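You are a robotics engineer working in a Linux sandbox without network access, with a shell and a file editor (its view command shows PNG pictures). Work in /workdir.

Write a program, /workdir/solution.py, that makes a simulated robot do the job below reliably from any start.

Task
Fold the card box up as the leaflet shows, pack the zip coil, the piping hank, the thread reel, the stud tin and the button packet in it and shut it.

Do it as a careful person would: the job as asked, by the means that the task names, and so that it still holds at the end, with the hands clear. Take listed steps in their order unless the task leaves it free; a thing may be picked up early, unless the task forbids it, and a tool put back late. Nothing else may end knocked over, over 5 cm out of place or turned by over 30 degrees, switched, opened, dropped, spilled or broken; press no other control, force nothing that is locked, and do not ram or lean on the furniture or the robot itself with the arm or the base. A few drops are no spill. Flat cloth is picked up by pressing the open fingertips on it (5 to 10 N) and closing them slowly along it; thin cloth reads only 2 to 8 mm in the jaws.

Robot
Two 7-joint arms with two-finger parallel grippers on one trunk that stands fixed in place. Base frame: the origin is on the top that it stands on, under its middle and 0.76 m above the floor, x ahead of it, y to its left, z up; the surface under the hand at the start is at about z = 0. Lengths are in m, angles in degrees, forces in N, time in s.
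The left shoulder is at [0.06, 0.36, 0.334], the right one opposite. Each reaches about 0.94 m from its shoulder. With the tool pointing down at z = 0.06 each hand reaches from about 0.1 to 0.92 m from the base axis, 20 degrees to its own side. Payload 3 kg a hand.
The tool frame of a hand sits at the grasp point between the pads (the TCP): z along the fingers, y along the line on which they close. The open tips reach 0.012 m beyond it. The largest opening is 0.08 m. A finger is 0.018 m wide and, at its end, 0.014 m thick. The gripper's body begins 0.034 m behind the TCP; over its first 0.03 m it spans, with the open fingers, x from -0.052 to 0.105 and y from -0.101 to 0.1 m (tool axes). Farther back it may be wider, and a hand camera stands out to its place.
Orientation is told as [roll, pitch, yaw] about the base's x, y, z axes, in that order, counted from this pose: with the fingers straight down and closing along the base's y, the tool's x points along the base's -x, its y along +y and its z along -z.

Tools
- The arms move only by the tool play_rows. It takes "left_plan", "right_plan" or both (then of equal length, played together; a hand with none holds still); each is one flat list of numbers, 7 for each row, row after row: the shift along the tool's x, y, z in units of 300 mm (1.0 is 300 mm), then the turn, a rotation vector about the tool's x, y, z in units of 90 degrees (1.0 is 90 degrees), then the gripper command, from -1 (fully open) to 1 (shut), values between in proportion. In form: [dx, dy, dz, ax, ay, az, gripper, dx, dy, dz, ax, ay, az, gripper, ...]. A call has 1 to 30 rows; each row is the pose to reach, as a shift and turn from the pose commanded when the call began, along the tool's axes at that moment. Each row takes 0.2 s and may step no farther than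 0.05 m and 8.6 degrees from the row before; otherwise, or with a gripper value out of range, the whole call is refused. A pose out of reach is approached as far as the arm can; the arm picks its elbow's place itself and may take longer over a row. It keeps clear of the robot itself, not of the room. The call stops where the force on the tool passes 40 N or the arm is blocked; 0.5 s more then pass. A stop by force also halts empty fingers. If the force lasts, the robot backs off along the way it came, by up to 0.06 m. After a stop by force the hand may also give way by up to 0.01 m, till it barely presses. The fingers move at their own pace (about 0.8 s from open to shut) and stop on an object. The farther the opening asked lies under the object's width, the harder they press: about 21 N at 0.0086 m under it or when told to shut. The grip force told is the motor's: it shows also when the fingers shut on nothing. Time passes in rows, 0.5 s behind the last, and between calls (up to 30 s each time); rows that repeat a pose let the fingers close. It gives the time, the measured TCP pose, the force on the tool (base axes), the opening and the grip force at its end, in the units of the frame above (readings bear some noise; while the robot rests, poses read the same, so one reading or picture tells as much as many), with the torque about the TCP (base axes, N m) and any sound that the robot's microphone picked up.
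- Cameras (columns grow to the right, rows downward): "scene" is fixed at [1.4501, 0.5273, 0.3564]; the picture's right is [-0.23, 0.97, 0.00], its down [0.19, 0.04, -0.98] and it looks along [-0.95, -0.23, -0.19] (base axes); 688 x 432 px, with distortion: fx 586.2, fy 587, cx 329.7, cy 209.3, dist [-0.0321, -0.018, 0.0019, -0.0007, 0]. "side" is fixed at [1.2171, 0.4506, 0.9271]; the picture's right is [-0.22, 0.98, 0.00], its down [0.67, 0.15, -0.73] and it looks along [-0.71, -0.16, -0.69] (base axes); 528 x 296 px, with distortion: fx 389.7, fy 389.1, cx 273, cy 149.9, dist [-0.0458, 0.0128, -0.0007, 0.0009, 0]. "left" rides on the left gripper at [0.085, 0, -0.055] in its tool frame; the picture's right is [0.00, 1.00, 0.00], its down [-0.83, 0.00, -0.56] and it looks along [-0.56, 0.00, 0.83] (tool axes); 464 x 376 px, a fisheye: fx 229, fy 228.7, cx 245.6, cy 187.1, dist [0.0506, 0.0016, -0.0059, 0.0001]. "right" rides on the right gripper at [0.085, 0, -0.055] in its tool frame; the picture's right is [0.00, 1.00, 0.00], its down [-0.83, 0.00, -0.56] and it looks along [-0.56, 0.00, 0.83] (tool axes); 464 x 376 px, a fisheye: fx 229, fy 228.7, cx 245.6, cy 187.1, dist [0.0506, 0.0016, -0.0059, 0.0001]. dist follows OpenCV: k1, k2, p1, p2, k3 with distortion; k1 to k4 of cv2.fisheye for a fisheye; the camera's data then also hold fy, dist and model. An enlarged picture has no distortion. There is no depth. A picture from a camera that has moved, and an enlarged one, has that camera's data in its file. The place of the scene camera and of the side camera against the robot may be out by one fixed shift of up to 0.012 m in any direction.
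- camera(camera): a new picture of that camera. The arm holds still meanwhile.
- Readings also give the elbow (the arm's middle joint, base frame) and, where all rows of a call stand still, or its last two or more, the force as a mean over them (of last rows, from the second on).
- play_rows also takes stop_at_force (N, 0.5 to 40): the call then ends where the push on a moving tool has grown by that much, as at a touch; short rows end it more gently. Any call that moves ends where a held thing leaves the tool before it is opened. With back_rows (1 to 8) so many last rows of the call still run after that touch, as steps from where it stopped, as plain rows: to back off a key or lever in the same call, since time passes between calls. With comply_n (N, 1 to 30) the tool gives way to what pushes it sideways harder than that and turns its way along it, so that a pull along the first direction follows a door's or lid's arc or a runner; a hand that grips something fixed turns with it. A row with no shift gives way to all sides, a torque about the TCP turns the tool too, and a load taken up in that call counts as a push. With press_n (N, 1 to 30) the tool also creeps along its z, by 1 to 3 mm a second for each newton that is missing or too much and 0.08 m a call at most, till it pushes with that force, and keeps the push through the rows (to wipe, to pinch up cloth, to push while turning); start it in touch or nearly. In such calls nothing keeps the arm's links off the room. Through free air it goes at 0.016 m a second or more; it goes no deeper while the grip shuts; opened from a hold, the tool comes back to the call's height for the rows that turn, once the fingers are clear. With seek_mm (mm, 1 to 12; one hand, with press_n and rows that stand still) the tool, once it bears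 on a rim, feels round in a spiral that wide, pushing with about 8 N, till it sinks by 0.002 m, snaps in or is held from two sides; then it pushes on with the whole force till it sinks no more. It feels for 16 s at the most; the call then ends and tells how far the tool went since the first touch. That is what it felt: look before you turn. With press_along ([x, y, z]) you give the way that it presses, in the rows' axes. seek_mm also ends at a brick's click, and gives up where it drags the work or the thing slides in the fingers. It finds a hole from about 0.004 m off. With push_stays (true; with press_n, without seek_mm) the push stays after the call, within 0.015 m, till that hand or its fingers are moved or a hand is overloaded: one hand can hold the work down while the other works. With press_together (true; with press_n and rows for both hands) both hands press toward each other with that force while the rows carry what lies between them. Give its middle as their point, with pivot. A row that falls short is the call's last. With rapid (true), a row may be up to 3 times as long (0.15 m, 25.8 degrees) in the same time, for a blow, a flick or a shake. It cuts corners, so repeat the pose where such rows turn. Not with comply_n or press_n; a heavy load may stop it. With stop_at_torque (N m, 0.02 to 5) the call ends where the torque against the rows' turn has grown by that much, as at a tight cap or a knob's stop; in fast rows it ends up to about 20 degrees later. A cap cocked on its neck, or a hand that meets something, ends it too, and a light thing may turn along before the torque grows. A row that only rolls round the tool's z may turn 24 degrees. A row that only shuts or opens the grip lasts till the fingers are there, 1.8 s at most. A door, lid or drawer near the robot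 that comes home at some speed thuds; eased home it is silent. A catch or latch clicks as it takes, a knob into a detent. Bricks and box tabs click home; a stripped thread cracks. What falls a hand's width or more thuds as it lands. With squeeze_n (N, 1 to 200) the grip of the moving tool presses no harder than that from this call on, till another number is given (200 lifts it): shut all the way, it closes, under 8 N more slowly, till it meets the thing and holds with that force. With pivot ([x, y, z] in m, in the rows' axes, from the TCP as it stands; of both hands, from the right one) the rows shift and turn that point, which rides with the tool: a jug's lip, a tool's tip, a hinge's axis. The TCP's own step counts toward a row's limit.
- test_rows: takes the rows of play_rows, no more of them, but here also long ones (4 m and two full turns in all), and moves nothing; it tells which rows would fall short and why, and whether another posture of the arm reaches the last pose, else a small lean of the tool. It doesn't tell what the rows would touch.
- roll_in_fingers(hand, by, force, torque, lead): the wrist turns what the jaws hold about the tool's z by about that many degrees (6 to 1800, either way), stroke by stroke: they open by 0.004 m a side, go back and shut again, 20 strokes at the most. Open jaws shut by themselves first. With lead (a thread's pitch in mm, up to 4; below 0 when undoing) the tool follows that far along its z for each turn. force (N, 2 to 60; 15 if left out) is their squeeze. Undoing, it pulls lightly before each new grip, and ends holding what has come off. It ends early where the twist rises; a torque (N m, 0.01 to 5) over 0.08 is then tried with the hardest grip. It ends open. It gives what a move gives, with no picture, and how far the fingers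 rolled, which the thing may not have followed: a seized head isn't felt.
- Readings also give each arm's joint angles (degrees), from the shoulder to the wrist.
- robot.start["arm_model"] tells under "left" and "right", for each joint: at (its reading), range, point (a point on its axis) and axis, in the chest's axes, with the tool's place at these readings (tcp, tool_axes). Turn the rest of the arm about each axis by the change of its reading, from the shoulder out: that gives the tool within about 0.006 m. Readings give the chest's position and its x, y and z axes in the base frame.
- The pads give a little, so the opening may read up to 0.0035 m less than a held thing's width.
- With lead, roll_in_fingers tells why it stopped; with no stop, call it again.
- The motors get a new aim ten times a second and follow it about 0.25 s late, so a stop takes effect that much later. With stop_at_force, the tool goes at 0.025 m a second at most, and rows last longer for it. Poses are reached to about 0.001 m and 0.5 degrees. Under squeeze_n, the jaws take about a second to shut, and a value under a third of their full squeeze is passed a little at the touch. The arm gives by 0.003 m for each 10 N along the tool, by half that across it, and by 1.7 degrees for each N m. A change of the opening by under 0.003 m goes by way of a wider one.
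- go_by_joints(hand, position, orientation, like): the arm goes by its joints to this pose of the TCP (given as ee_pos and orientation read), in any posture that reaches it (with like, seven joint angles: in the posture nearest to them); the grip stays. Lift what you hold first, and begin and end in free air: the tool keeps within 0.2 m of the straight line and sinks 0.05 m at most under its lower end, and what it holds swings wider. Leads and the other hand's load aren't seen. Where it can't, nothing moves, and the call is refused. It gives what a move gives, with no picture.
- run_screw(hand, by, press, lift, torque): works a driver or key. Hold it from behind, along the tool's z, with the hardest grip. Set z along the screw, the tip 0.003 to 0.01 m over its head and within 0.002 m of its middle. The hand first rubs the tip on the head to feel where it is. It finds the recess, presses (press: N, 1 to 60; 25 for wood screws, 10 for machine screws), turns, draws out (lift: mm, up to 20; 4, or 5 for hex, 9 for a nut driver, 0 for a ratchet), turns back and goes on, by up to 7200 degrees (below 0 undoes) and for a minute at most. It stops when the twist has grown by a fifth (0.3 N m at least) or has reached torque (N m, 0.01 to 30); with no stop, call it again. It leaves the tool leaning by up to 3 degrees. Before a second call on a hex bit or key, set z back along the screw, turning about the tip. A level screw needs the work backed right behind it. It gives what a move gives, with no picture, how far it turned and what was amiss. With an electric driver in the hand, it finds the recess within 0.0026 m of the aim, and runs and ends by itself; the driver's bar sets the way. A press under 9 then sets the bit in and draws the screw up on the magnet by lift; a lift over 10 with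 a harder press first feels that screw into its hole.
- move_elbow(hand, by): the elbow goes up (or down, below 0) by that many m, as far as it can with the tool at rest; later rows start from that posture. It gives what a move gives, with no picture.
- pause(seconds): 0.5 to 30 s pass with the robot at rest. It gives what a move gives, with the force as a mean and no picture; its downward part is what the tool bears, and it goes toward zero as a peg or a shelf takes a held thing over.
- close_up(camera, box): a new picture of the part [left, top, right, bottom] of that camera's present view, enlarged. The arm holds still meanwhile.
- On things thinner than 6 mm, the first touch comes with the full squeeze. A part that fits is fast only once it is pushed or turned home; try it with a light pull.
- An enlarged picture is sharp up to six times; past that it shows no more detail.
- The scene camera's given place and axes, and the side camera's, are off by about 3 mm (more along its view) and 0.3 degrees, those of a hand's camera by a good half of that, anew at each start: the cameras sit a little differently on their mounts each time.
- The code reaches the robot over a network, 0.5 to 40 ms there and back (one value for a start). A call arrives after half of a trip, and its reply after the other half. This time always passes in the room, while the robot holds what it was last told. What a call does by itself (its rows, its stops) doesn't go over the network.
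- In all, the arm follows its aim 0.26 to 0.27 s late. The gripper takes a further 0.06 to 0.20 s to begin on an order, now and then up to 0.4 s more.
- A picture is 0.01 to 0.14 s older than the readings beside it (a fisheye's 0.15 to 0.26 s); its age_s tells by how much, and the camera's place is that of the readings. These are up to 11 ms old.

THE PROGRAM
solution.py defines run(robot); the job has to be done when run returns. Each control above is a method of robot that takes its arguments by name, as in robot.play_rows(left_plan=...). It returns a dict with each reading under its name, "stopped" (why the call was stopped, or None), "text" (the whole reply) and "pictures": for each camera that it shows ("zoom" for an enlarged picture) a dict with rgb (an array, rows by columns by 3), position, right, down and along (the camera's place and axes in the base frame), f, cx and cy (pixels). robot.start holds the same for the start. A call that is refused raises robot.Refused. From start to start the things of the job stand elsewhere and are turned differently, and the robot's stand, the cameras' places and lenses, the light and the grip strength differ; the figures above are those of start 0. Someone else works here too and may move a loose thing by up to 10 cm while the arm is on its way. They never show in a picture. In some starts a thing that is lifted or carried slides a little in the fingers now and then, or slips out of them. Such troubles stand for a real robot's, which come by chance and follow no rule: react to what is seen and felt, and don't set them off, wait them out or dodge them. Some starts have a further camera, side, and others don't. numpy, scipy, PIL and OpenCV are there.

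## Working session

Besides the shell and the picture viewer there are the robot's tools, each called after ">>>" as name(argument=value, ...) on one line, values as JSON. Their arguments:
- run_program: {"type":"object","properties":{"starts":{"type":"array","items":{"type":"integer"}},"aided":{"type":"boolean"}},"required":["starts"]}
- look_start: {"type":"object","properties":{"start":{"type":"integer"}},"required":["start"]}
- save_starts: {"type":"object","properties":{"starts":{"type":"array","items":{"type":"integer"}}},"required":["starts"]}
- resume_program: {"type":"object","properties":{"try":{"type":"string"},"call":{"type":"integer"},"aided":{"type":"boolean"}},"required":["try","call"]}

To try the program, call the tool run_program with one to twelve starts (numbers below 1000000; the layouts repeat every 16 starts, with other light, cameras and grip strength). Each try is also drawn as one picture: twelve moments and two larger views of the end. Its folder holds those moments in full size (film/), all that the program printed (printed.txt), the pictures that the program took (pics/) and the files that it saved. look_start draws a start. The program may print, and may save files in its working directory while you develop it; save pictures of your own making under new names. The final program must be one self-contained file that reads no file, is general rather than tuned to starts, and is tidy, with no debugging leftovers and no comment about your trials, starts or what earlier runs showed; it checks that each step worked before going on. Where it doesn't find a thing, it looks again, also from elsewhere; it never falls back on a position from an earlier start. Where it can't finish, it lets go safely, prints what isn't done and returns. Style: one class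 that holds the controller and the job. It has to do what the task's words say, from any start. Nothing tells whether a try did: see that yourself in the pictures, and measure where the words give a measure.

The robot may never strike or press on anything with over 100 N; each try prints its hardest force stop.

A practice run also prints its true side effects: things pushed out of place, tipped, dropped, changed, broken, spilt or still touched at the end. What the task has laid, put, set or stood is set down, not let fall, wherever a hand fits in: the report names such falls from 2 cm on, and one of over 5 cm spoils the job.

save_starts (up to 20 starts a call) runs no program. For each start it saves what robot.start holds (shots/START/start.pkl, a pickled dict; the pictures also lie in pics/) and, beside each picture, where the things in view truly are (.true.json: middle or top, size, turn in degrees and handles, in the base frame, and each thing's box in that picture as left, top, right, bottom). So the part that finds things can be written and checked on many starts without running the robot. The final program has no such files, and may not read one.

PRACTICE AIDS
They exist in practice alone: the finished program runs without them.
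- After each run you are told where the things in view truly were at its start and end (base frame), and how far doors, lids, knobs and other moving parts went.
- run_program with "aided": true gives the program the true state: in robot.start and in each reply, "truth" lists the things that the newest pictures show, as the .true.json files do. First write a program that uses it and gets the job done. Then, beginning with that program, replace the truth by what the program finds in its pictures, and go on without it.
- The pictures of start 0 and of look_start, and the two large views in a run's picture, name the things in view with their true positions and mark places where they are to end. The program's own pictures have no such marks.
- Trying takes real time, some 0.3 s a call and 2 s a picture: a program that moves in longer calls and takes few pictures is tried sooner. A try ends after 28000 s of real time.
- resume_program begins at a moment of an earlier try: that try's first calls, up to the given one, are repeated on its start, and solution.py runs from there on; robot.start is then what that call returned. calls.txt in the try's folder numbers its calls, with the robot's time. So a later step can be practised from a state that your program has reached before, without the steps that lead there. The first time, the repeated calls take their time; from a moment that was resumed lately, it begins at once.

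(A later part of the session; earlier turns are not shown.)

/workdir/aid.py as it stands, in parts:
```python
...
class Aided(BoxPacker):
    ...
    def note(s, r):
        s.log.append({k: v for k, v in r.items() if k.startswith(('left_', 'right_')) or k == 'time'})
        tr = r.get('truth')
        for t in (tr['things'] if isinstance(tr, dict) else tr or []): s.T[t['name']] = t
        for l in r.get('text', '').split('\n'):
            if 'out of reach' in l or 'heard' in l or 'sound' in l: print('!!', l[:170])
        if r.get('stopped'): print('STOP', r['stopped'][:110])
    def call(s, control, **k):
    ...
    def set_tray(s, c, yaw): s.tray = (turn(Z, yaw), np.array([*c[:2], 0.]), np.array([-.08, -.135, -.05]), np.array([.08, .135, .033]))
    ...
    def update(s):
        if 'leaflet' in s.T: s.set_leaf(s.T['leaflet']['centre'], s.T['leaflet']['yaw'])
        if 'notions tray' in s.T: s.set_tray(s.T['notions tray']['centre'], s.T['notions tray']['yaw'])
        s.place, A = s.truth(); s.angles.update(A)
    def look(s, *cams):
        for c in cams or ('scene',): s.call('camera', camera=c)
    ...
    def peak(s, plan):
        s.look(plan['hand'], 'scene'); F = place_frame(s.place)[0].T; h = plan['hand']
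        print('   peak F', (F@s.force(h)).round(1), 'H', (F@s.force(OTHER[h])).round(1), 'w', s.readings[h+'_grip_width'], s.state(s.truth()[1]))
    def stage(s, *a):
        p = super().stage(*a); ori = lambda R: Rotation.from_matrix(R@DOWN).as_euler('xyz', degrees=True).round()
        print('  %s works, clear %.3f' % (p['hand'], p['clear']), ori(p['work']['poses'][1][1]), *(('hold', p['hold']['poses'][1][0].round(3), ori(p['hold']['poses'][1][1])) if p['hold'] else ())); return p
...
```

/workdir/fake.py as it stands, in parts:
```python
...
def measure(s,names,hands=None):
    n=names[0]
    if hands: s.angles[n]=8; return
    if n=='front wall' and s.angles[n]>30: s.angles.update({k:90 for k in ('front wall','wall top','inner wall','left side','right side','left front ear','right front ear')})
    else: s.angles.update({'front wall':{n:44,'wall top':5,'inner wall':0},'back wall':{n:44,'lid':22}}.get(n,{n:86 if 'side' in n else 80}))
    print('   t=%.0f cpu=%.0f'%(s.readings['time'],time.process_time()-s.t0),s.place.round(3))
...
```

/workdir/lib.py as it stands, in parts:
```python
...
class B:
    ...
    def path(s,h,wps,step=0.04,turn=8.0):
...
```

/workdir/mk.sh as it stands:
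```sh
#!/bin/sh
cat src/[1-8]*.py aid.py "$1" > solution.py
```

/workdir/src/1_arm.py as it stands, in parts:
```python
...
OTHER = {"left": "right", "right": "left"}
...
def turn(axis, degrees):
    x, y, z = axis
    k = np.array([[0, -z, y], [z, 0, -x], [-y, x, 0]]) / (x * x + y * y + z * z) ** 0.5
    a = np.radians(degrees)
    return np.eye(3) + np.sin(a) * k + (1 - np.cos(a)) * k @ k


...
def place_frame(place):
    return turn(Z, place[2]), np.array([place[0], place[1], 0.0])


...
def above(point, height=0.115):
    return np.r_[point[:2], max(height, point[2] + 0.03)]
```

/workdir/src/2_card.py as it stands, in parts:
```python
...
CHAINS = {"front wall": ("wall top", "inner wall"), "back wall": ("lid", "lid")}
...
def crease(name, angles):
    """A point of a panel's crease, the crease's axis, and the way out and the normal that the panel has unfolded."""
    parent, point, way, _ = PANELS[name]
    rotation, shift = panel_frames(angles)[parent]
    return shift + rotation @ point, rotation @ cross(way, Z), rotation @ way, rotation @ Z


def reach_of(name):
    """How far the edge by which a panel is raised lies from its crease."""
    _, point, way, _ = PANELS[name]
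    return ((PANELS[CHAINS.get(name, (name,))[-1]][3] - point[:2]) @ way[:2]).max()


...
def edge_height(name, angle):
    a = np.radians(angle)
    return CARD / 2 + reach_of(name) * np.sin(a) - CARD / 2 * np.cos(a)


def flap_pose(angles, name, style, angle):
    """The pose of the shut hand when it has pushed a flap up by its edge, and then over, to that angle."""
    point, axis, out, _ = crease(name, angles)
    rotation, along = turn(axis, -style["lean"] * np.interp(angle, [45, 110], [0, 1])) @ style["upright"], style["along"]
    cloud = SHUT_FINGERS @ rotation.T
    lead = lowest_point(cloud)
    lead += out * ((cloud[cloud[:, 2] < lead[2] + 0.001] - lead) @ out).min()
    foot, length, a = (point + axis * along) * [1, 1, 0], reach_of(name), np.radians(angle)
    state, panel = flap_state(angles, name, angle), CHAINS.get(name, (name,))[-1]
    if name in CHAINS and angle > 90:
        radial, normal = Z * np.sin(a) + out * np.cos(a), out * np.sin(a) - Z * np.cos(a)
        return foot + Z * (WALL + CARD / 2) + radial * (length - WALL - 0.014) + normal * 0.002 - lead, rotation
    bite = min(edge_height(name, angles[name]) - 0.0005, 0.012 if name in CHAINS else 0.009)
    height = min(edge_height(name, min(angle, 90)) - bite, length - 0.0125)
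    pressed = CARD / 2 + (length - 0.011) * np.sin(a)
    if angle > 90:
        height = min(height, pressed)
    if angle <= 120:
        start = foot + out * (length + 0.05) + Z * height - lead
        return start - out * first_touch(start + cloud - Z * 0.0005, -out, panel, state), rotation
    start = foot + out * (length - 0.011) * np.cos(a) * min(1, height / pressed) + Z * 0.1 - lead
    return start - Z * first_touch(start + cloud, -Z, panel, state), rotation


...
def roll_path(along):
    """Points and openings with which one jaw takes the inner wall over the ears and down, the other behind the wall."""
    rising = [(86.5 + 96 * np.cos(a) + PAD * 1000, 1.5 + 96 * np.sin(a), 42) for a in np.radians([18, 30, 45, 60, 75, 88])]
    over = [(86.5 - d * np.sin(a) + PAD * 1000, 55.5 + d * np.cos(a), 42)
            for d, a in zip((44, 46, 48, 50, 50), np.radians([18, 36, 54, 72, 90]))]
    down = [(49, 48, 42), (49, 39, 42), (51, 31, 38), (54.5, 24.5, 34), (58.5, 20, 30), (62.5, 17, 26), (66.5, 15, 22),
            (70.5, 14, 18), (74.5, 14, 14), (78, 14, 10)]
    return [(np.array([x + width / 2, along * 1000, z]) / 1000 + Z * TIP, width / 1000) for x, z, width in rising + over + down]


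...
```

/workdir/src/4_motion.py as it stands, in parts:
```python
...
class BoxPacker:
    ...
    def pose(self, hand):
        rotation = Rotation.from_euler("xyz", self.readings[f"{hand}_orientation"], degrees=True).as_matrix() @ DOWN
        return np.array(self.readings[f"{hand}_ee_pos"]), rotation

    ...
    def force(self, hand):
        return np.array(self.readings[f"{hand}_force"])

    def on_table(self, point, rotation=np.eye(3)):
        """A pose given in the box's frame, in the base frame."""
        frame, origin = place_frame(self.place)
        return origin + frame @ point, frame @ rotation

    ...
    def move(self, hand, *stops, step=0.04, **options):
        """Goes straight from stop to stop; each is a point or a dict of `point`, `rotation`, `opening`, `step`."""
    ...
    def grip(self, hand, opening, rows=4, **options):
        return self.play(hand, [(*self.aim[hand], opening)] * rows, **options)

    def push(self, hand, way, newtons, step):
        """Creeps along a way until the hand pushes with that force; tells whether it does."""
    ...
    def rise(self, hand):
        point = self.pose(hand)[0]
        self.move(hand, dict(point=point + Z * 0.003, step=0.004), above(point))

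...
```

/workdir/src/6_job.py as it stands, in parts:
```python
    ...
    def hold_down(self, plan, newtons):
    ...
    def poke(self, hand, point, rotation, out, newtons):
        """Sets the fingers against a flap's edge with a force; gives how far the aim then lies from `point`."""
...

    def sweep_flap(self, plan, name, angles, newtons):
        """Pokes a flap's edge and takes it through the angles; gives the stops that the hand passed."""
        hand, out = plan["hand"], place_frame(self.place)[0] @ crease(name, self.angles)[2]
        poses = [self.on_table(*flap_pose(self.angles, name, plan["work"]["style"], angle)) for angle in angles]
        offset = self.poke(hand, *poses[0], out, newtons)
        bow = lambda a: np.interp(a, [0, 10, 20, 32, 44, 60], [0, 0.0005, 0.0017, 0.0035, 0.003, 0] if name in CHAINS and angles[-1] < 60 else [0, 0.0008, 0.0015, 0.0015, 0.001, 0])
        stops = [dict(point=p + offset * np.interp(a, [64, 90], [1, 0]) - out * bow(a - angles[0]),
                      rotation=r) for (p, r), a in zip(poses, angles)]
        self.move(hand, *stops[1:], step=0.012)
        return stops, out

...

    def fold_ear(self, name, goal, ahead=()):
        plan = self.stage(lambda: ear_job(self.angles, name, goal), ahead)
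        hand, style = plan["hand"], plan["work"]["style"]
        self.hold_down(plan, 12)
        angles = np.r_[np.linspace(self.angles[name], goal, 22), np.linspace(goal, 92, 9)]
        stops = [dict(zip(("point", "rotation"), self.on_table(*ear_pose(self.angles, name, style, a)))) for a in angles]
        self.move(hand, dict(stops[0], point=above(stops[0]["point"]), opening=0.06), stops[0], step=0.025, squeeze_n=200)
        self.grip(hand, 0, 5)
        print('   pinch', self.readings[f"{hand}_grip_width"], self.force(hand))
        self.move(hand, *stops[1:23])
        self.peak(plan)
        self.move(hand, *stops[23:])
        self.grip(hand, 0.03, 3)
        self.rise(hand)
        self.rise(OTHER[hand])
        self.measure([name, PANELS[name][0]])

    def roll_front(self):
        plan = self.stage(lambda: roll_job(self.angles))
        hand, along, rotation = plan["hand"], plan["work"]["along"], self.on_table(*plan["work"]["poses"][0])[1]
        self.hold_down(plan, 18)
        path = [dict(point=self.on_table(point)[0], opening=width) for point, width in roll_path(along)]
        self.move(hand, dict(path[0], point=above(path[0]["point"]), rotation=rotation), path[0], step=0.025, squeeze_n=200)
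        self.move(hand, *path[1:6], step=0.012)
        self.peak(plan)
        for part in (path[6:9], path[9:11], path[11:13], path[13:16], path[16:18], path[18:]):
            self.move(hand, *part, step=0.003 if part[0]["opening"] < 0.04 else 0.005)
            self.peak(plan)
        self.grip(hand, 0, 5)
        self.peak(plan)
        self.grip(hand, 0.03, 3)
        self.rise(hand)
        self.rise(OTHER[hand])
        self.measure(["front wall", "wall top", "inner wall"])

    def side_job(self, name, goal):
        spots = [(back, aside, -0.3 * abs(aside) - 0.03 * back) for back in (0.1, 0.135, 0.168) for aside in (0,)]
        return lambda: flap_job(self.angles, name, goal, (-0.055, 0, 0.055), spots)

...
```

```bash
cd /workdir && for s in 0 4 11; do sed -n 1,22p runs/044_start$s/printed.txt | grep -v "works\|^$" | cut -c1-150; done; tail -32 runs/044_start11/calls.txt | tr '\n' ';'
```

```text
   at [ 0.252  0.255 -3.   ]
left side
   crack -0.2
   t=20 cpu=2 LS:4 [ 0.254  0.257 -3.   ]
   crack 15.8
   t=31 cpu=2 LS:8 [ 0.254  0.258 -3.   ]
STOP stopped in row 6 (right hand): the force on the tool passed its limit at 40 N (the readings are from after the
   peak F [-0.2 -1.2  5.6] H [ 0.6 -0.3 -0.7] w 0.0004 LS:153 LFE:-51 LBE:-52
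   t=50 cpu=2 LS:82 LFE:-28 LBE:-31 [ 0.252  0.262 -3.   ]
right side
  slide [ 0.252  0.262 -3.   ] -> [ 0.27  0.37 -6.  ] room 0.016 cpu=16
   at [ 0.272  0.365 -6.   ]
   crack 8.2
   t=104 cpu=17 LS:82 LFE:-28 LBE:-31 RS:10 [ 0.273  0.367 -6.   ]
STOP stopped in row 5 (left hand): the force on the tool passed its limit at 46 N (the readings are from after the 
   peak F [3.  0.5 8.5] H [ 0.4 -0.2  1.6] w 0.0003 LS:82 LFE:-28 LBE:-31 RS:149 RFE:-39 RBE:-40
STOP stopped in row 2 (left hand): the force on the tool passed its limit at 44 N (the readings are from after the 
   t=121 cpu=18 LS:82 LFE:-28 LBE:-31 RS:152 RFE:-46 RBE:-46 [ 0.276  0.365 -6.   ]
left front ear
   at [ 0.279  0.179 22.   ]
left side
   crack -0.3
   t=22 cpu=2 LS:6 [ 0.279  0.181 22.   ]
STOP stopped in row 6 (right hand): the force on the tool passed its limit at 40 N (the readings are from after the
   peak F [-1.4 -2.4  6.9] H [1.1 0.1 0. ] w 0.0004 LS:153 LFE:-54 LBE:-54
   t=42 cpu=2 LS:82 LFE:-28 LBE:-30 [ 0.279  0.184 22.   ]
right side
  slide [ 0.279  0.184 22.   ] -> [  0.285   0.205 -60.   ] room 0.001 cpu=10
   at [  0.282   0.202 -60.   ]
   crack 8.8
   t=93 cpu=14 LS:82 LFE:-28 LBE:-30 RS:9 [  0.282   0.203 -60.   ]
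STOP stopped in row 5 (left hand): the force on the tool passed its limit at 42 N (the readings are from after the 
   peak F [ 0.8 -0.7  6.9] H [0.1 0.4 1.6] w 0.0 LS:82 LFE:-28 LBE:-30 RS:150 RFE:-46 RBE:-47
   t=112 cpu=14 LS:82 LFE:-28 LBE:-30 RS:82 RFE:-33 RBE:-34 [  0.28    0.202 -60.   ]
left front ear
   pinch 0.0028 [ 2.6  1.7 -0.4]
   peak F [2.9 2.2 0.5] H [ 0.6 -2.3 14.6] w 0.0029 LS:84 LFE:147 LBE:-30 RS:82 RFE:-33 RBE:-34
   at [0.243 0.34  0.   ]
left side
  slide [0.243 0.34  0.   ] -> [  0.36   0.34 -36.  ] room 0.023 cpu=6
   at [  0.36    0.339 -36.   ]
   crack -1.1
   t=48 cpu=8 LS:6 [  0.363   0.341 -36.   ]
   peak F [  1.5 -10.8  21.7] H [-2.2  6.7 20.6] w 0.0 LS:161 LFE:-74 LBE:-74
   t=67 cpu=8 LS:84 LFE:-36 LBE:-36 [  0.363   0.341 -36.   ]
right side
   crack 8.8
   t=91 cpu=10 LS:84 LFE:-36 LBE:-36 RS:10 [  0.364   0.343 -36.   ]
STOP stopped in row 5 (left hand): the force on the tool passed its limit at 41 N (the readings are from after the 
   peak F [-1.1 -0.5  9.4] H [0.3 1.  0.9] w 0.0 LS:84 LFE:-36 LBE:-36 RS:149 RFE:-38 RBE:-39
   t=110 cpu=10 LS:84 LFE:-36 LBE:-36 RS:82 RFE:-34 RBE:-34 [  0.363   0.342 -36.   ]
left front ear
   pinch 0.0023 [-1.9 -1.9  0.7]
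   peak F [-1.7  2.1  2.8] H [ 0.2 -1.2 11.6] w 0.0023 LS:85 LFE:150 LBE:-36 RS:82 RFE:-33 RBE:-34
!! right hand out of reach, approached as far as the arm can: row 3 (row 3: the arm would meet the other arm; short by 0.022 m and 0.0 degrees)
139 289.1 s play_rows;140 290.4 s play_rows;141 291.4 s play_rows;142 293.2 s play_rows;143 297.1 s play_rows;144 297.2 s camera;145 297.2 s camera;146 299.9 s play_rows;147 299.9 s camera;148 300.0 s camera;149 302.2 s play_rows;150 302.2 s camera;151 302.2 s camera;152 303.6 s play_rows;153 303.7 s camera;154 303.8 s camera;155 306.5 s play_rows;156 306.5 s camera;157 306.6 s camera;158 307.8 s play_rows;159 307.8 s camera;160 307.9 s camera;161 309.3 s play_rows;162 309.3 s camera;163 309.3 s camera;164 311.1 s play_rows;165 311.2 s camera;166 311.2 s camera;167 312.6 s play_rows;168 314.0 s play_rows;169 316.1 s play_rows;170 316.2 s camera;
```

```bash
cd /workdir && cp e.py e_main.py && cat > e.py <<'E'
def job(b):
    h='left'; plan=dict(hand=h)
    b.grip(h, 0.0115, 4); b.peak(plan)
    for k in range(6):
        b.move(h, b.aim[h][0]-Z*(0.004 if k==0 else 0.002), step=0.001); print(b.pose(h)[0].round(4)); b.peak(plan)
        if b.force(h)[2]>28: break
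    b.grip(h, 0, 4); b.peak(plan)
    b.grip(h, 0.03, 3); b.rise(h); b.measure([])
E
./mk.sh e.py
```

```text
(no output)
```

>>> resume_program(try="runs/044_start11", call=166, aided=true)

```text
start 11: the program ran to its end; ended at 318 s after 28 calls; force stops 2, the hardest at 41 N; side effects: kit box back is still touched; picture: runs/045_start11/film.png
truly, at the start (base frame, m): card box middle [0.243, 0.34, 0.002], turned 90.0 degrees; zip coil middle [0.742, 0.274, 0.017], turned 152.0 degrees; card box inside top [0.241, 0.34, 0.003], turned 90.0 degrees; piping hank middle [0.7, 0.195, 0.016], turned 152.0 degrees; thread reel middle [0.656, 0.275, 0.018], turned 152.0 degrees; stud tin middle [0.606, 0.177, 0.015], turned 152.0 degrees; button packet middle [0.655, 0.111, 0.016], turned 152.0 degrees; card box right front ear middle [0.355, 0.468, 0.002], turned to -0.0 degrees (shut 90.0, open 0.0); card box right side middle [0.243, 0.468, 0.002], turned to 0.0 degrees (shut 90.0, open 0.0); card box front wall middle [0.356, 0.34, 0.002], turned to -0.0 degrees (shut 90.0, open 0.0); card box wall top middle [0.386, 0.34, 0.002], turned to -0.0 degrees (shut 90.0, open 0.0); card box inner wall middle [0.415, 0.34, 0.002], turned to -0.0 degrees (shut 90.0, open 0.0); leaflet middle [0.277, 0.01, 0.133], turned 180.0 degrees; card box right back ear middle [0.13, 0.468, 0.002], turned to 0.0 degrees (shut 90.0, open 0.0); card box left front ear middle [0.355, 0.212, 0.002], turned to -0.0 degrees (shut 90.0, open 0.0); card box back wall middle [0.129, 0.34, 0.002], turned to -0.0 degrees (shut 90.0, open 0.0)
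truly, at the end (base frame, m): card box middle [0.41, 0.354, 0.002], turned 108.0 degrees; zip coil middle [0.742, 0.274, 0.017], turned 152.0 degrees; card box inside top [0.409, 0.353, 0.003], turned 108.0 degrees; piping hank middle [0.7, 0.195, 0.016], turned 152.0 degrees; thread reel middle [0.656, 0.275, 0.018], turned 152.0 degrees; stud tin middle [0.606, 0.177, 0.015], turned 152.0 degrees; button packet middle [0.655, 0.111, 0.016], turned 152.0 degrees; card box back wall middle [0.303, 0.318, 0.002], turned to -0.0 degrees (shut 90.0, open 0.0); card box lid middle [0.2, 0.285, 0.002], turned to 0.0 degrees (shut 90.0, open 0.0); card box left front ear middle [0.519, 0.31, 0.031], turned to 77.1 degrees (shut 90.0, open 0.0); card box right front ear middle [0.472, 0.455, 0.032], turned to 76.6 degrees (shut 90.0, open 0.0); card box front wall middle [0.518, 0.389, 0.002], turned to 0.0 degrees (shut 90.0, open 0.0); card box right back ear middle [0.27, 0.435, 0.025], turned to -32.2 degrees (shut 90.0, open 0.0); card box left back ear middle [0.347, 0.205, 0.026], turned to -35.9 degrees (shut 90.0, open 0.0); card box wall top middle [0.546, 0.398, 0.002], turned to 0.2 degrees (shut 90.0, open 0.0); card box inner wall middle [0.574, 0.408, 0.002], turned to 0.0 degrees (shut 90.0, open 0.0)
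truly, parts that move: card box right front ear turns from 90 (shut) to 0 (open) degrees: -0 at the start, -40.8 to 148.5 on the way, 76.6 at the end; card box right side turns from 90 (shut) to 0 (open) degrees: 0 at the start, 0 to 150.1 on the way, 81.4 at the end; card box front wall turns from 90 (shut) to 0 (open) degrees: -0 at the start, -0 to 1.3 on the way, 0 at the end; card box wall top turns from 90 (shut) to 0 (open) degrees: -0 at the start, -1 to 0.2 on the way, 0.2 at the end; card box inner wall turns from 90 (shut) to 0 (open) degrees: -0 at the start, -1.1 to -0 on the way, 0 at the end; card box right back ear turns from 90 (shut) to 0 (open) degrees: 0 at the start, -41 to 0.1 on the way, -32.2 at the end; card box left front ear turns from 90 (shut) to 0 (open) degrees: -0 at the start, -74.3 to 149.8 on the way, 77.1 at the end; card box back wall turns from 90 (shut) to 0 (open) degrees: -0 at the start, -0.1 to 0.1 on the way, -0 at the end
   at [ 0.41   0.353 18.   ]
LFE:77 LBE:-36 RFE:77 RBE:-32
   peak F [-0.   1.2  0.1] H [-2.1 -3.8 15.5] w 0.012 LFE:77 LBE:-36 RFE:77 RBE:-32
[0.4876 0.3773 0.0225]
   peak F [-0.2  0.3 -0.1] H [-1.4 -3.7 15.9] w 0.012 LFE:77 LBE:-36 RFE:77 RBE:-32
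[0.4867 0.3766 0.0205]
   peak F [0.8 0.2 0.3] H [-1.1 -4.3 16.3] w 0.012 LFE:77 LBE:-36 RFE:77 RBE:-32
[0.4865 0.3765 0.0185]
   peak F [-0.1  0.1 -0.7] H [-2.6 -3.6 17.2] w 0.012 LFE:77 LBE:-36 RFE:77 RBE:-32
[0.4866 0.3768 0.0168]
   peak F [-0.3  0.7  0.4] H [-2.4 -3.4 15.8] w 0.012 LFE:77 LBE:-36 RFE:77 RBE:-32
[0.4866 0.3768 0.0152]
   peak F [-0.5  0.2  1.1] H [-1.4 -3.1 15.8] w 0.012 LFE:77 LBE:-36 RFE:77 RBE:-32
[0.4866 0.3768 0.0152]
   peak F [-3.   1.1  8. ] H [-2. -4. 16.] w 0.012 LFE:77 LBE:-36 RFE:77 RBE:-32
STOP stopped in row 1 (left hand): the force on the tool passed its limit at 40 N (the readings are from after the 
   peak F [-0.4 -0.6  0.3] H [-1.  -0.5  2.3] w 0.0036 LFE:77 LBE:-36 RFE:77 RBE:-32
   t=317 cpu=1 LFE:77 LBE:-36 RFE:77 RBE:-32 [ 0.41   0.354 18.   ]
```

```bash
cd /workdir && cp e_main.py e.py && python3 - <<'E'
s=open('src/6_job.py').read()
a=s.index('    def sweep_flap'); b=s.index('    def fold_ear')
s=s[:a]+'''    def flap_stops(self, plan, name, angles):
        return [dict(zip(("point", "rotation"), self.on_table(*flap_pose(self.angles, name, plan["work"]["style"], a)))) for a in angles]

    def crack_flap(self, plan, name):
        """Lifts a flat flap by friction on its edge, far enough for it to keep a gap that a finger can get under."""
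        hand, out = plan["hand"], place_frame(self.place)[0] @ crease(name, self.angles)[2]
        newtons, top, bow = (14, 26, 0.005) if name in CHAINS else (12.5, 31, 0.002)
        angles = np.linspace(self.angles[name], top, 13)
        stops = self.flap_stops(plan, name, angles)
        offset = self.poke(hand, stops[0]["point"], stops[0]["rotation"], out, newtons)
        self.move(hand, *[stop["point"] + offset - out * bow * k * k for stop, k in zip(stops, np.linspace(0, 1, 13))][1:])
        print('   crack', (self.force(hand) @ out).round(1))
        self.move(hand, self.aim[hand][0] + out * 0.032, step=0.008)

    def fold_flap(self, name, goal, make_job, ahead=()):
        """Breaks a flat flap's crease with a small lift, then gets behind its edge and folds it over."""
        plan = self.stage(make_job, ahead)
        hand, out = plan["hand"], place_frame(self.place)[0] @ crease(name, self.angles)[2]
        self.hold_down(plan, 27)
        for _ in range(5):
            if edge_height(name, self.angles[name]) > 0.0035:
                break
            self.crack_flap(plan, name)
            self.measure([name], [hand])
            if name in CHAINS:
                self.angles[name] += 0.52 * self.angles["wall top"] + 0.46 * self.angles["inner wall"]
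        start = self.angles[name]
        angles = np.r_[np.arange(start, 64, 3.5), np.arange(max(64, start + 3), goal, 6), goal]
        stops = self.flap_stops(plan, name, angles)
        offset = self.poke(hand, stops[0]["point"], stops[0]["rotation"], out, (4.5 if name in CHAINS else 6) * (start < 25))
        for stop, a in zip(stops, angles):
            stop["point"] += offset * np.interp(a, [64, 90], [1, 0]) - out * np.interp(a - start, [0, 20, 35, 60], [0, 0.0015, 0.0015, 0])
        self.move(hand, *[stop for stop, a in zip(stops[1:], angles[1:]) if a < 134], step=0.012)
        if goal > 134:
            self.move(hand, *[stop for stop, a in zip(stops, angles) if a >= 134], step=0.0025, stop_at_force=14)
        self.peak(plan)
        here = self.pose(hand)[0]
        back = [stop for stop, a in zip(stops, angles) if a > 55 and (a < 134 or stop["point"][2] > here[2])][::-2]
        clear = back[-1]["point"] + out * (0.3 * reach_of(name) if name in CHAINS else 0.008)
        self.move(hand, *back, clear, above(clear))
        self.rise(OTHER[hand])
        self.measure([name, *CHAINS.get(name, ())])

'''+s[b:]
a=s.index('        self.move(hand, *path[1:6]'); b=s.index('        self.grip(hand, 0.03, 3)\n        self.rise(hand)\n        self.rise(OTHER[hand])\n        self.measure(["front wall"')
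s=s[:a]+'''        self.move(hand, *path[1:6], step=0.012)
        self.move(hand, *path[6:13], step=0.005)
        self.peak(plan)
        for stop in path[13:]:
            if not self.move(hand, stop, step=0.003):
                self.move(hand, stop, step=0.003)
        self.peak(plan)
        self.grip(hand, 0.012, 3)
        for newtons in (12, 22, 30):
            self.push(hand, -Z, newtons, 0.001)
            print(self.pose(hand)[0].round(4))
            self.peak(plan)
        self.grip(hand, 0, 4)
        self.peak(plan)
'''+s[b:]
open('src/6_job.py','w').write(s)
s=open('src/2_card.py').read()
s=s.replace("np.sin(a), 42) for a in np.radians([18,","np.sin(a), 48) for a in np.radians([18,").replace("55.5 + d * np.cos(a), 42)","56.5 + d * np.cos(a), 48)")
s=s.replace("[(49, 48, 42), (49, 39, 42), (51, 31, 38), (54.5, 24.5, 34), (58.5, 20, 30), (62.5, 17, 26), (66.5, 15, 22),\n            (70.5, 14, 18), (74.5, 14, 14), (78, 14, 10)]","[(49, 50, 48), (49, 43, 48), (50, 34, 40), (54.5, 26, 34), (60.5, 20, 28), (66.5, 17, 22), (72.5, 16, 16), (78, 15, 10)]")
open('src/2_card.py','w').write(s)
s=open('aid.py').read()
s=s.replace("print('STOP', r['stopped'][:110])","print('STOP', r['stopped'][:75])").replace("if 'out of reach' in l or 'heard' in l or 'sound' in l","if 'out of reach' in l or 'heard' in l or 'sound' in l or 'click' in l")
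open('aid.py','w').write(s)
E
sed -i "s/if hands: s.angles\[n\]=8; return/if hands: s.angles[n]=8 if n not in S.CHAINS else 4; return/" fake.py
export OMP_NUM_THREADS=1 OPENBLAS_NUM_THREADS=1; ./mk.sh e.py; timeout 500 python3 fake.py 11 2>&1 | tail -8
```

```text
   crack 0.1
   t=194 cpu=37 [ 0.39   0.385 30.   ]
roll
  left works, clear 0.018 [  0.   0. -90.] hold [-0.112  0.003  0.018] [  0. -20.  45.]
[0.4619 0.4265 0.0273]
[0.4619 0.4265 0.0273]
[0.4619 0.4265 0.0273]
   t=222 cpu=37 [ 0.39   0.385 30.   ]
```

>>> run_program(starts=[4,11,13], aided=true)

```text
start 4: the program ran to its end; ended at 329 s after 175 calls; force stops 13, the hardest at 48 N; side effects: none; picture: runs/046_start4/film.png
truly, at the start (base frame, m): card box middle [0.279, 0.179, 0.002], turned 112.0 degrees; zip coil middle [0.6, 0.366, 0.017], turned -175.0 degrees; card box inside top [0.278, 0.178, 0.003], turned 112.0 degrees; piping hank middle [0.607, 0.276, 0.016], turned -175.0 degrees; thread reel middle [0.527, 0.32, 0.018], turned -175.0 degrees; stud tin middle [0.538, 0.211, 0.015], turned -175.0 degrees; button packet middle [0.615, 0.182, 0.016], turned -175.0 degrees; card box right front ear middle [0.335, 0.34, 0.002], turned to -0.0 degrees (shut 90.0, open 0.0); card box inner wall middle [0.439, 0.245, 0.002], turned to -0.0 degrees (shut 90.0, open 0.0); card box wall top middle [0.412, 0.233, 0.002], turned to -0.0 degrees (shut 90.0, open 0.0); card box front wall middle [0.384, 0.222, 0.002], turned to -0.0 degrees (shut 90.0, open 0.0); card box right side middle [0.231, 0.297, 0.002], turned to 0.0 degrees (shut 90.0, open 0.0); leaflet middle [0.391, -0.145, 0.133], turned 172.0 degrees; card box left front ear middle [0.432,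 0.103, 0.002], turned to -0.0 degrees (shut 90.0, open 0.0); notions tray middle [0.571, 0.274, 0.006], turned -175.0 degrees; iron heat dial middle [0.92, -0.035, 0.087], turned to 0.0 degrees (shut 0.0, open 270.0)
truly, at the end (base frame, m): card box middle [0.322, 0.358, 0.002], turned 156.0 degrees; zip coil middle [0.6, 0.366, 0.017], turned -175.0 degrees; card box inside top [0.321, 0.356, 0.003], turned 156.0 degrees; piping hank middle [0.608, 0.276, 0.016], turned -175.0 degrees; thread reel middle [0.528, 0.32, 0.018], turned -175.0 degrees; stud tin middle [0.539, 0.21, 0.015], turned -175.0 degrees; button packet middle [0.616, 0.182, 0.016], turned -175.0 degrees; card box inner wall middle [0.366, 0.455, 0.078], turned to 8.3 degrees (shut 90.0, open 0.0); card box wall top middle [0.369, 0.462, 0.05], turned to 41.0 degrees (shut 90.0, open 0.0); card box front wall middle [0.363, 0.45, 0.024], turned to 57.6 degrees (shut 90.0, open 0.0); card box left front ear middle [0.432, 0.405, 0.035], turned to 80.7 degrees (shut 90.0, open 0.0); card box right front ear middle [0.283, 0.471, 0.036], turned to 80.7 degrees (shut 90.0, open 0.0); card box back wall middle [0.276, 0.254, 0.002], turned to -0.0 degrees (shut 90.0, open 0.0); card box right back ear middle [0.177, 0.3, 0.027], turned to 1.2 degrees (shut 90.0, open 0.0); card box left back ear middle [0.377, 0.21, 0.026], turned to -4.5 degrees (shut 90.0, open 0.0); card box right side middle [0.222, 0.403, 0.027], turned to 72.4 degrees (shut 90.0, open 0.0)
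truly, parts that move: card box right front ear turns from 90 (shut) to 0 (open) degrees: -0 at the start, -8.4 to 149.7 on the way, 80.7 at the end; card box inner wall turns from 90 (shut) to 0 (open) degrees: -0 at the start, -0.5 to 18 on the way, 8.3 at the end; card box wall top turns from 90 (shut) to 0 (open) degrees: -0 at the start, -0 to 79.5 on the way, 41 at the end; card box front wall turns from 90 (shut) to 0 (open) degrees: -0 at the start, -0 to 103.1 on the way, 57.6 at the end; card box right side turns from 90 (shut) to 0 (open) degrees: 0 at the start, 0 to 138 on the way, 72.4 at the end; card box left front ear turns from 90 (shut) to 0 (open) degrees: -0 at the start, -9.1 to 149.7 on the way, 80.7 at the end; iron heat dial turns from 0 (shut) to 270 (open) degrees: 0 at the start, 0 to 0 on the way, 0 at the end; card box right back ear turns from 90 (shut) to 0 (open) degrees: 0 at the start, -8.5 to 1.3 on the way, 1.2 at the end
.]
   crack 7.6
   t=220 cpu=24 WT:2 LS:73 LFE:77 LBE:-4 RS:71 RFE:77 [ 0.266  0.157 12.   ]
   crack 7.7
   t=229 cpu=24 WT:6 LS:73 LFE:77 LBE:-4 RS:71 RFE:77 [ 0.266  0.157 12.   ]
   peak F [ 1.8  0.5 -0.1] H [-6.3 -3.  26.8] w 0.0 FW:96 WT:17 IW:7 LS:73 LFE:107 LBE:-4 RS:69 RFE:106
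   t=243 cpu=24 FW:47 WT:9 IW:1 LS:70 LFE:77 LBE:-4 RS:69 RFE:77 [ 0.266  0.157 12.   ]
roll
  slide [ 0.266  0.157 12.   ] -> [ 0.345  0.385 66.   ] room 0.006 cpu=27
   at [ 0.335  0.392 66.   ]
  left works, clear 0.018 [  0.   0. -90.] hold [-0.111 -0.     0.018] [  0. -20.   0.]
STOP stopped in row 22 (left hand): the force on the tool passed its limit at 46
   peak F [ 1.8 -1.7  5.8] H [-0.3  0.6  0.5] w 0.0475 FW:103 WT:47 IW:18 LS:70 LFE:141 LBE:-4 RS:72 RFE:141 RBE:1
STOP stopped in row 7 (left hand): the force on the tool passed its limit at 47 
STOP stopped in row 7 (left hand): the force on the tool passed its limit at 47 
STOP stopped in row 6 (left hand): the force on the tool passed its limit at 45 
STOP stopped in row 6 (left hand): the force on the tool passed its limit at 46 
STOP stopped in row 5 (left hand): the force on the tool passed its limit at 48 
STOP stopped in row 6 (left hand): the force on the tool passed its limit at 44 
STOP stopped in row 6 (left hand): the force on the tool passed its limit at 44 
STOP stopped in row 6 (left hand): the force on the tool passed its limit at 47 
STOP stopped in row 6 (left hand): the force on the tool passed its limit at 44 
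STOP stopped in row 6 (left hand): the force on the tool passed its limit at 47 
STOP stopped in row 6 (left hand): the force on the tool passed its limit at 46 
STOP stopped in row 6 (left hand): the force on the tool passed its limit at 47 
   peak F [-0.9  0.9  8.3] H [-0.4 -0.1  0.1] w 0.0143 FW:88 WT:72 IW:13 BW:-2 LS:70 LFE:102 LBE:-4 RS:72 RFE:104 RBE:1
[0.3906 0.4613 0.0689]
   peak F [ 1.2  0.2 12.7] H [ 0.9 -0.4  0.4] w 0.0127 FW:88 WT:72 IW:13 BW:-3 LS:70 LFE:102 LBE:-4 RS:72 RFE:104 RBE:1
[0.3907 0.4615 0.0685]
   peak F [-0.8  6.4 22.4] H [-0.2 -0.8  1.8] w 0.0126 FW:88 WT:73 IW:13 BW:-4 LS:70 LFE:102 LBE:-4 RS:72 RFE:104 RBE:1
[0.3909 0.4619 0.0682]
   peak F [-0.1  6.4 28.8] H [ 1.3 -0.5  2.9] w 0.0126 FW:88 WT:74 IW:13 BW:-5 LS:70 LFE:102 LBE:-4 RS:72 RFE:104 RBE:1
   peak F [ 1.4  3.9 26.2] H [ 1.5 -0.6  2.6] w 0.0 FW:89 WT:80 IW:6 BW:-6 LS:70 LFE:102 LBE:-4 RS:72 RFE:104 RBE:1
   t=329 cpu=29 FW:58 WT:41 IW:8 LS:74 LFE:81 LBE:-4 RS:72 RFE:81 RBE:1 [ 0.322  0.358 66.   ]

start 11: the program ran to its end; ended at 374 s after 199 calls; force stops 13, the hardest at 47 N; side effects: none; picture: runs/046_start11/film.png
truly, at the start (base frame, m): card box middle [0.243, 0.34, 0.002], turned 90.0 degrees; zip coil middle [0.742, 0.274, 0.017], turned 152.0 degrees; card box inside top [0.241, 0.34, 0.003], turned 90.0 degrees; piping hank middle [0.7, 0.195, 0.016], turned 152.0 degrees; thread reel middle [0.656, 0.275, 0.018], turned 152.0 degrees; stud tin middle [0.606, 0.177, 0.015], turned 152.0 degrees; button packet middle [0.655, 0.111, 0.016], turned 152.0 degrees; card box right front ear middle [0.355, 0.468, 0.002], turned to -0.0 degrees (shut 90.0, open 0.0); card box right side middle [0.243, 0.468, 0.002], turned to 0.0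 degrees (shut 90.0, open 0.0); card box front wall middle [0.356, 0.34, 0.002], turned to -0.0 degrees (shut 90.0, open 0.0); card box wall top middle [0.386, 0.34, 0.002], turned to -0.0 degrees (shut 90.0, open 0.0); card box inner wall middle [0.415, 0.34, 0.002], turned to -0.0 degrees (shut 90.0, open 0.0); leaflet middle [0.277, 0.01, 0.133], turned 180.0 degrees; card box right back ear middle [0.13, 0.468, 0.002], turned to 0.0 degrees (shut 90.0, open 0.0); card box left front ear middle [0.355, 0.212, 0.002], turned to -0.0 degrees (shut 90.0, open 0.0); card box back wall middle [0.129, 0.34, 0.002], turned to -0.0 degrees (shut 90.0, open 0.0)
truly, at the end (base frame, m): card box middle [0.361, 0.309, 0.002], turned 89.0 degrees; zip coil middle [0.742, 0.274, 0.017], turned 152.0 degrees; card box inside top [0.36, 0.309, 0.003], turned 89.0 degrees; piping hank middle [0.7, 0.195, 0.016], turned 152.0 degrees; thread reel middle [0.656, 0.275, 0.018], turned 152.0 degrees; stud tin middle [0.606, 0.177, 0.015], turned 152.0 degrees; button packet middle [0.655, 0.111, 0.016], turned 152.0 degrees; card box inner wall middle [0.462, 0.307, 0.075], turned to 6.2 degrees (shut 90.0, open 0.0); card box wall top middle [0.476, 0.307, 0.049], turned to 55.3 degrees (shut 90.0, open 0.0); card box front wall middle [0.462, 0.307, 0.024], turned to 56.7 degrees (shut 90.0, open 0.0); card box right front ear middle [0.451, 0.388, 0.034], turned to 79.7 degrees (shut 90.0, open 0.0); card box left back ear middle [0.247, 0.199, 0.026], turned to -4.9 degrees (shut 90.0, open 0.0); card box left front ear middle [0.449, 0.227, 0.035], turned to 79.6 degrees (shut 90.0, open 0.0); card box back wall middle [0.248, 0.31, 0.002], turned to -0.0 degrees (shut 90.0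, open 0.0); card box lid middle [0.14, 0.312, 0.002], turned to 0.0 degrees (shut 90.0, open 0.0); card box left lid wing middle [0.135, 0.194, 0.002], turned to 0.2 degrees (shut 90.0, open 0.0)
truly, parts that move: card box right front ear turns from 90 (shut) to 0 (open) degrees: -0 at the start, -14.4 to 149.5 on the way, 79.7 at the end; card box right side turns from 90 (shut) to 0 (open) degrees: 0 at the start, 0 to 140.9 on the way, 71.3 at the end; card box front wall turns from 90 (shut) to 0 (open) degrees: -0 at the start, -0 to 101.8 on the way, 56.7 at the end; card box wall top turns from 90 (shut) to 0 (open) degrees: -0 at the start, -0 to 96.4 on the way, 55.3 at the end; card box inner wall turns from 90 (shut) to 0 (open) degrees: -0 at the start, -1 to 15.9 on the way, 6.2 at the end; card box right back ear turns from 90 (shut) to 0 (open) degrees: 0 at the start, -14.6 to 0.1 on the way, -5.2 at the end; card box left front ear turns from 90 (shut) to 0 (open) degrees: -0 at the start, -13.8 to 150 on the way, 79.6 at the end; card box back wall turns from 90 (shut) to 0 (open) degrees: -0 at the start, -4.9 to 0.7 on the way, -0 at the end
ack 8.8
   t=273 cpu=40 WT:3 LS:74 LFE:77 LBE:-5 RS:74 RFE:77 RBE:-5 [ 0.372  0.309 -1.   ]
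   crack 7.7
   t=282 cpu=40 WT:5 LS:74 LFE:77 LBE:-5 RS:74 RFE:77 RBE:-5 [ 0.372  0.309 -1.   ]
   peak F [1.7 1.3 1.2] H [-4.6 -0.6 23.9] w 0.0 FW:95 WT:16 IW:8 LS:74 LFE:107 LBE:-5 RS:72 RFE:107 RBE:-5
   t=297 cpu=41 FW:47 WT:7 IW:1 LS:71 LFE:77 LBE:-5 RS:71 RFE:77 RBE:-5 [ 0.372  0.309 -1.   ]
roll
REFUSED go_by_joints it found no way there; nothing moved
REFUSED go_by_joints it found no way there; nothing moved
  left works, clear 0.007 [  0.   0. -90.] hold [-0.17  -0.06   0.015] [  0.   0. 135.]
STOP stopped in row 22 (left hand): the force on the tool passed its limit at 47
   peak F [1.5 1.4 6.2] H [-0.1 -0.4  0.8] w 0.0476 FW:102 WT:51 IW:15 LS:71 LFE:139 LBE:-5 RS:71 RFE:139 RBE:-5
STOP stopped in row 7 (left hand): the force on the tool passed its limit at 42 
STOP stopped in row 7 (left hand): the force on the tool passed its limit at 44 
STOP stopped in row 6 (left hand): the force on the tool passed its limit at 45 
STOP stopped in row 6 (left hand): the force on the tool passed its limit at 45 
STOP stopped in row 9 (left hand): the force on the tool passed its limit at 42 
STOP stopped in row 6 (left hand): the force on the tool passed its limit at 41 
STOP stopped in row 6 (left hand): the force on the tool passed its limit at 47 
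STOP stopped in row 6 (left hand): the force on the tool passed its limit at 45 
STOP stopped in row 6 (left hand): the force on the tool passed its limit at 44 
STOP stopped in row 6 (left hand): the force on the tool passed its limit at 43 
STOP stopped in row 6 (left hand): the force on the tool passed its limit at 45 
STOP stopped in row 7 (left hand): the force on the tool passed its limit at 44 
   peak F [ 0.2 -0.1  7.5] H [ 0.4  0.5 -0.6] w 0.0106 FW:68 WT:92 IW:11 LS:71 LFE:88 LBE:-5 RS:71 RFE:88 RBE:-5
[0.4638 0.325  0.0678]
   peak F [-2.1 -0.1 12.9] H [-0.1  1.3  0.3] w 0.0124 FW:68 WT:92 IW:12 LS:71 LFE:88 LBE:-5 RS:71 RFE:88 RBE:-5
[0.4642 0.325  0.0673]
   peak F [-1.3 -0.1 20.7] H [0.6 0.1 0.9] w 0.0124 FW:68 WT:92 IW:12 LS:71 LFE:88 LBE:-5 RS:71 RFE:88 RBE:-5
[0.4644 0.3249 0.0663]
   peak F [-2.  -3.  28.2] H [-0.3  0.2  0.4] w 0.0127 FW:68 WT:95 IW:12 BW:-1 LS:71 LFE:88 LBE:-5 RS:71 RFE:88 RBE:-5
   peak F [-5.5 -1.5 27.4] H [1.3 0.1 1.5] w 0.0 FW:65 WT:96 IW:12 BW:-5 LS:71 LFE:88 LBE:-5 RS:71 RFE:88 RBE:-5
   t=374 cpu=42 FW:57 WT:55 IW:6 LS:71 LFE:80 LBE:-5 RS:71 RFE:80 RBE:-5 [ 0.361  0.309 -1.   ]

start 13: the program ran to its end; ended at 294 s after 164 calls; force stops 1, the hardest at 40 N; side effects: none; picture: runs/046_start13/film.png
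truly, at the start (base frame, m): card box middle [0.302, 0.236, 0.002], turned 93.0 degrees; zip coil middle [0.623, 0.38, 0.017], turned -142.0 degrees; card box inside top [0.3, 0.236, 0.003], turned 93.0 degrees; piping hank middle [0.678, 0.309, 0.016], turned -142.0 degrees; thread reel middle [0.588, 0.302, 0.018], turned -142.0 degrees; stud tin middle [0.657, 0.217, 0.015], turned -142.0 degrees; button packet middle [0.737, 0.234, 0.016], turned -142.0 degrees; leaflet middle [0.381, -0.038, 0.133], turned -167.0 degrees; card box left front ear middle [0.421, 0.114, 0.002], turned to -0.0 degrees (shut 90.0, open 0.0); card box inner wall middle [0.474, 0.245, 0.002], turned to -0.0 degrees (shut 90.0, open 0.0); card box wall top middle [0.445, 0.244, 0.002], turned to -0.0 degrees (shut 90.0, open 0.0); card box left side middle [0.309, 0.108, 0.002], turned to 0.0 degrees (shut 90.0, open 0.0); card box front wall middle [0.415, 0.242, 0.002], turned to -0.0 degrees (shut 90.0, open 0.0); card box right side middle [0.295, 0.364, 0.002], turned to 0.0 degrees (shut 90.0, open 0.0); card box right front ear middle [0.408, 0.37, 0.002], turned to -0.0 degrees (shut 90.0, open 0.0); card box right back ear middle [0.183, 0.358, 0.002], turned to 0.0 degrees (shut 90.0, open 0.0)
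truly, at the end (base frame, m): card box middle [0.336, 0.303, 0.002], turned -36.0 degrees; zip coil middle [0.669, 0.374, 0.017], turned -147.0 degrees; card box inside top [0.337, 0.304, 0.003], turned -36.0 degrees; piping hank middle [0.719, 0.299, 0.016], turned -147.0 degrees; thread reel middle [0.627, 0.299, 0.018], turned -147.0 degrees; stud tin middle [0.69, 0.208, 0.015], turned -147.0 degrees; button packet middle [0.771, 0.219, 0.016], turned -147.0 degrees; card box front wall middle [0.27, 0.212, 0.006], turned to 9.0 degrees (shut 90.0, open 0.0); card box left front ear middle [0.218, 0.278, 0.035], turned to 76.7 degrees (shut 90.0, open 0.0); card box right front ear middle [0.349, 0.183, 0.035], turned to 76.5 degrees (shut 90.0, open 0.0); card box back wall middle [0.403, 0.395, 0.002], turned to 0.0 degrees (shut 90.0, open 0.0); card box wall top middle [0.253, 0.188, 0.011], turned to 5.6 degrees (shut 90.0, open 0.0); card box inner wall middle [0.236, 0.165, 0.018], turned to -0.3 degrees (shut 90.0, open 0.0); card box right back ear middle [0.492, 0.329, 0.026], turned to -4.8 degrees (shut 90.0, open 0.0); card box left back ear middle [0.312, 0.46, 0.026], turned to -5.5 degrees (shut 90.0, open 0.0); card box lid middle [0.467, 0.482, 0.002], turned to -0.0 degrees (shut 90.0, open 0.0)
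truly, parts that move: card box left front ear turns from 90 (shut) to 0 (open) degrees: -0 at the start, -14 to 149.9 on the way, 76.7 at the end; card box inner wall turns from 90 (shut) to 0 (open) degrees: -0 at the start, -1 to 14.7 on the way, -0.3 at the end; card box wall top turns from 90 (shut) to 0 (open) degrees: -0 at the start, -0 to 23.1 on the way, 5.6 at the end; card box left side turns from 90 (shut) to 0 (open) degrees: 0 at the start, 0 to 140.9 on the way, 73.8 at the end; card box front wall turns from 90 (shut) to 0 (open) degrees: -0 at the start, -0 to 17.3 on the way, 9 at the end; card box right side turns from 90 (shut) to 0 (open) degrees: 0 at the start, 0 to 140 on the way, 74.4 at the end; card box right front ear turns from 90 (shut) to 0 (open) degrees: -0 at the start, -12.4 to 149.9 on the way, 76.5 at the end; card box right back ear turns from 90 (shut) to 0 (open) degrees: 0 at the start, -12.5 to 0.1 on the way, -4.8 at the end
 RS:10 [  0.362   0.297 -28.   ]
STOP stopped in row 9 (left hand): the force on the tool changed by as much as w
   peak F [-0.1  2.1  6.1] H [-0.5 -2.   3.2] w 0.0002 LS:74 LFE:-6 LBE:-6 RS:140 RFE:-12 RBE:-12
   t=109 cpu=14 LS:74 LFE:-6 LBE:-6 RS:74 RFE:-5 RBE:-5 [  0.36    0.296 -28.   ]
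left front ear
  slide [  0.36    0.296 -28.   ] -> [   0.36    0.31 -102.  ] room 0.018 cpu=21
   at [   0.367    0.308 -102.   ]
  right works, clear 0.007 [ -5.  -0. 174.] hold [-0.115  0.07   0.015] [ 0.  0. 60.]
   pinch 0.0024 [1.4 1.3 0.7]
   peak F [ 2.8 -0.8  1. ] H [ 0.5 -1.7 12.8] w 0.0025 LS:85 LFE:150 LBE:-6 RS:74 RFE:-5 RBE:-5
   t=156 cpu=22 LS:74 LFE:77 LBE:-6 RS:74 RFE:-5 RBE:-5 [   0.367    0.308 -102.   ]
right front ear
  right works, clear 0.011 [-5.  0.  5.] hold [-0.113  0.074  0.018] [  0. -20.  60.]
   pinch 0.0023 [1.2 0.1 1. ]
   peak F [0.6 0.1 3.1] H [ 1.1 -1.2 12.1] w 0.0023 LS:74 LFE:77 LBE:-6 RS:85 RFE:150 RBE:-5
   t=186 cpu=23 LS:74 LFE:77 LBE:-6 RS:73 RFE:77 RBE:-5 [   0.367    0.308 -102.   ]
front
  right works, clear 0.007 [0. 0. 0.] hold [-0.055  0.003  0.018] [   0.   20. -135.]
   crack 7.1
   t=216 cpu=27 WT:5 LS:74 LFE:77 LBE:-6 RS:73 RFE:77 RBE:-5 [   0.368    0.309 -102.   ]
   peak F [ 1.1 -0.1 -0.2] H [-2.  -2.2 28.2] w 0.0 FW:17 WT:6 LS:74 LFE:77 LBE:-6 RS:73 RFE:77 RBE:-5
   t=230 cpu=27 FW:17 WT:6 LS:74 LFE:77 LBE:-6 RS:73 RFE:77 RBE:-5 [   0.368    0.309 -102.   ]
roll
  slide [   0.368    0.309 -102.   ] -> [   0.33    0.31 -126.  ] room 0.023 cpu=30
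   at [   0.336    0.303 -126.   ]
  right works, clear 0.017 [  0.   0. -90.] hold [-0.115 -0.     0.018] [  0.  35. 135.]
   peak F [ 0.1 -0.4 -0.3] H [ 3.7 -4.8 21.3] w 0.0477 FW:14 WT:6 LS:74 LFE:77 LBE:-6 RS:74 RFE:77 RBE:-5
   peak F [ 0.1 -0.1 -0.3] H [ 4.2 -4.5 22.3] w 0.0097 FW:14 WT:6 LS:74 LFE:77 LBE:-6 RS:74 RFE:77 RBE:-5
[0.2869 0.2362 0.0154]
   peak F [6.3 1.6 9.8] H [ 3.3 -3.8 21. ] w 0.0122 FW:2 WT:6 LS:74 LFE:77 LBE:-6 RS:74 RFE:77 RBE:-5
[0.2869 0.2363 0.0153]
   peak F [11.2  3.  19.9] H [ 3.6 -4.1 21.6] w 0.0122 WT:6 LS:74 LFE:77 LBE:-6 RS:74 RFE:77 RBE:-5
[0.287  0.2364 0.0151]
   peak F [14.7  2.9 27.3] H [ 2.8 -3.8 21.1] w 0.0122 WT:6 LS:74 LFE:77 LBE:-6 RS:74 RFE:77 RBE:-5
STOP stopped in row 1 (right hand): the force on the tool passed its limit at 40
   peak F [0.6 0.3 2.7] H [-0.1 -0.4  2.2] w 0.0064 FW:5 WT:6 LS:74 LFE:77 LBE:-6 RS:74 RFE:77 RBE:-5
   t=294 cpu=30 FW:9 WT:6 LS:74 LFE:77 LBE:-6 RS:74 RFE:76 RBE:-5 [   0.336    0.303 -126.   ]
```

```bash
cd /workdir && python3 - <<'E'
s=open('src/6_job.py').read()
s=s.replace("(14, 26, 0.005)","(14, 28, 0.007)").replace("edge_height(name, self.angles[name]) > 0.0035","edge_height(name, self.angles[name]) > 0.002")
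s=s.replace("step=0.0025, stop_at_force=14)","step=0.0013)")
s=s.replace('''            if not self.move(hand, stop, step=0.003):
                self.move(hand, stop, step=0.003)
''','''            if not self.move(hand, stop, step=0.003) and ("left the tool" not in self.readings["stopped"] or not self.move(hand, stop, step=0.003)):
                break
''')
open('src/6_job.py','w').write(s)
s=open('src/2_card.py').read()
s=s.replace("    bite = min(edge_height(name, angles[name]) - 0.0005, 0.012 if name in CHAINS else 0.009)\n","    deepest = 0.016 if name in CHAINS else 0.009\n    bite = np.interp(angle, [33, 55], [min(edge_height(name, angles[name]) - 0.0005, deepest), deepest])\n")
s=s.replace("height = min(edge_height(name, min(angle, 90)) - bite, length - 0.0125)","height = min(edge_height(name, min(angle, 90)) - bite, length - 0.0125)")
open('src/2_card.py','w').write(s)
s=open('aid.py').read()
s=s.replace("        if 'notions tray' in s.T: s.set_tray(s.T['notions tray']['centre'], s.T['notions tray']['yaw'])\n","        if 'notions tray' in s.T: s.set_tray(s.T['notions tray']['centre'], s.T['notions tray']['yaw'])\n        elif 'piping hank' in s.T: t = s.T['piping hank']; s.set_tray(t['centre']+turn(Z, t['yaw'])@[.036, 0, 0], t['yaw'])\n")
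open('aid.py','w').write(s)
E
./mk.sh e.py
```

```text
(no output)
```

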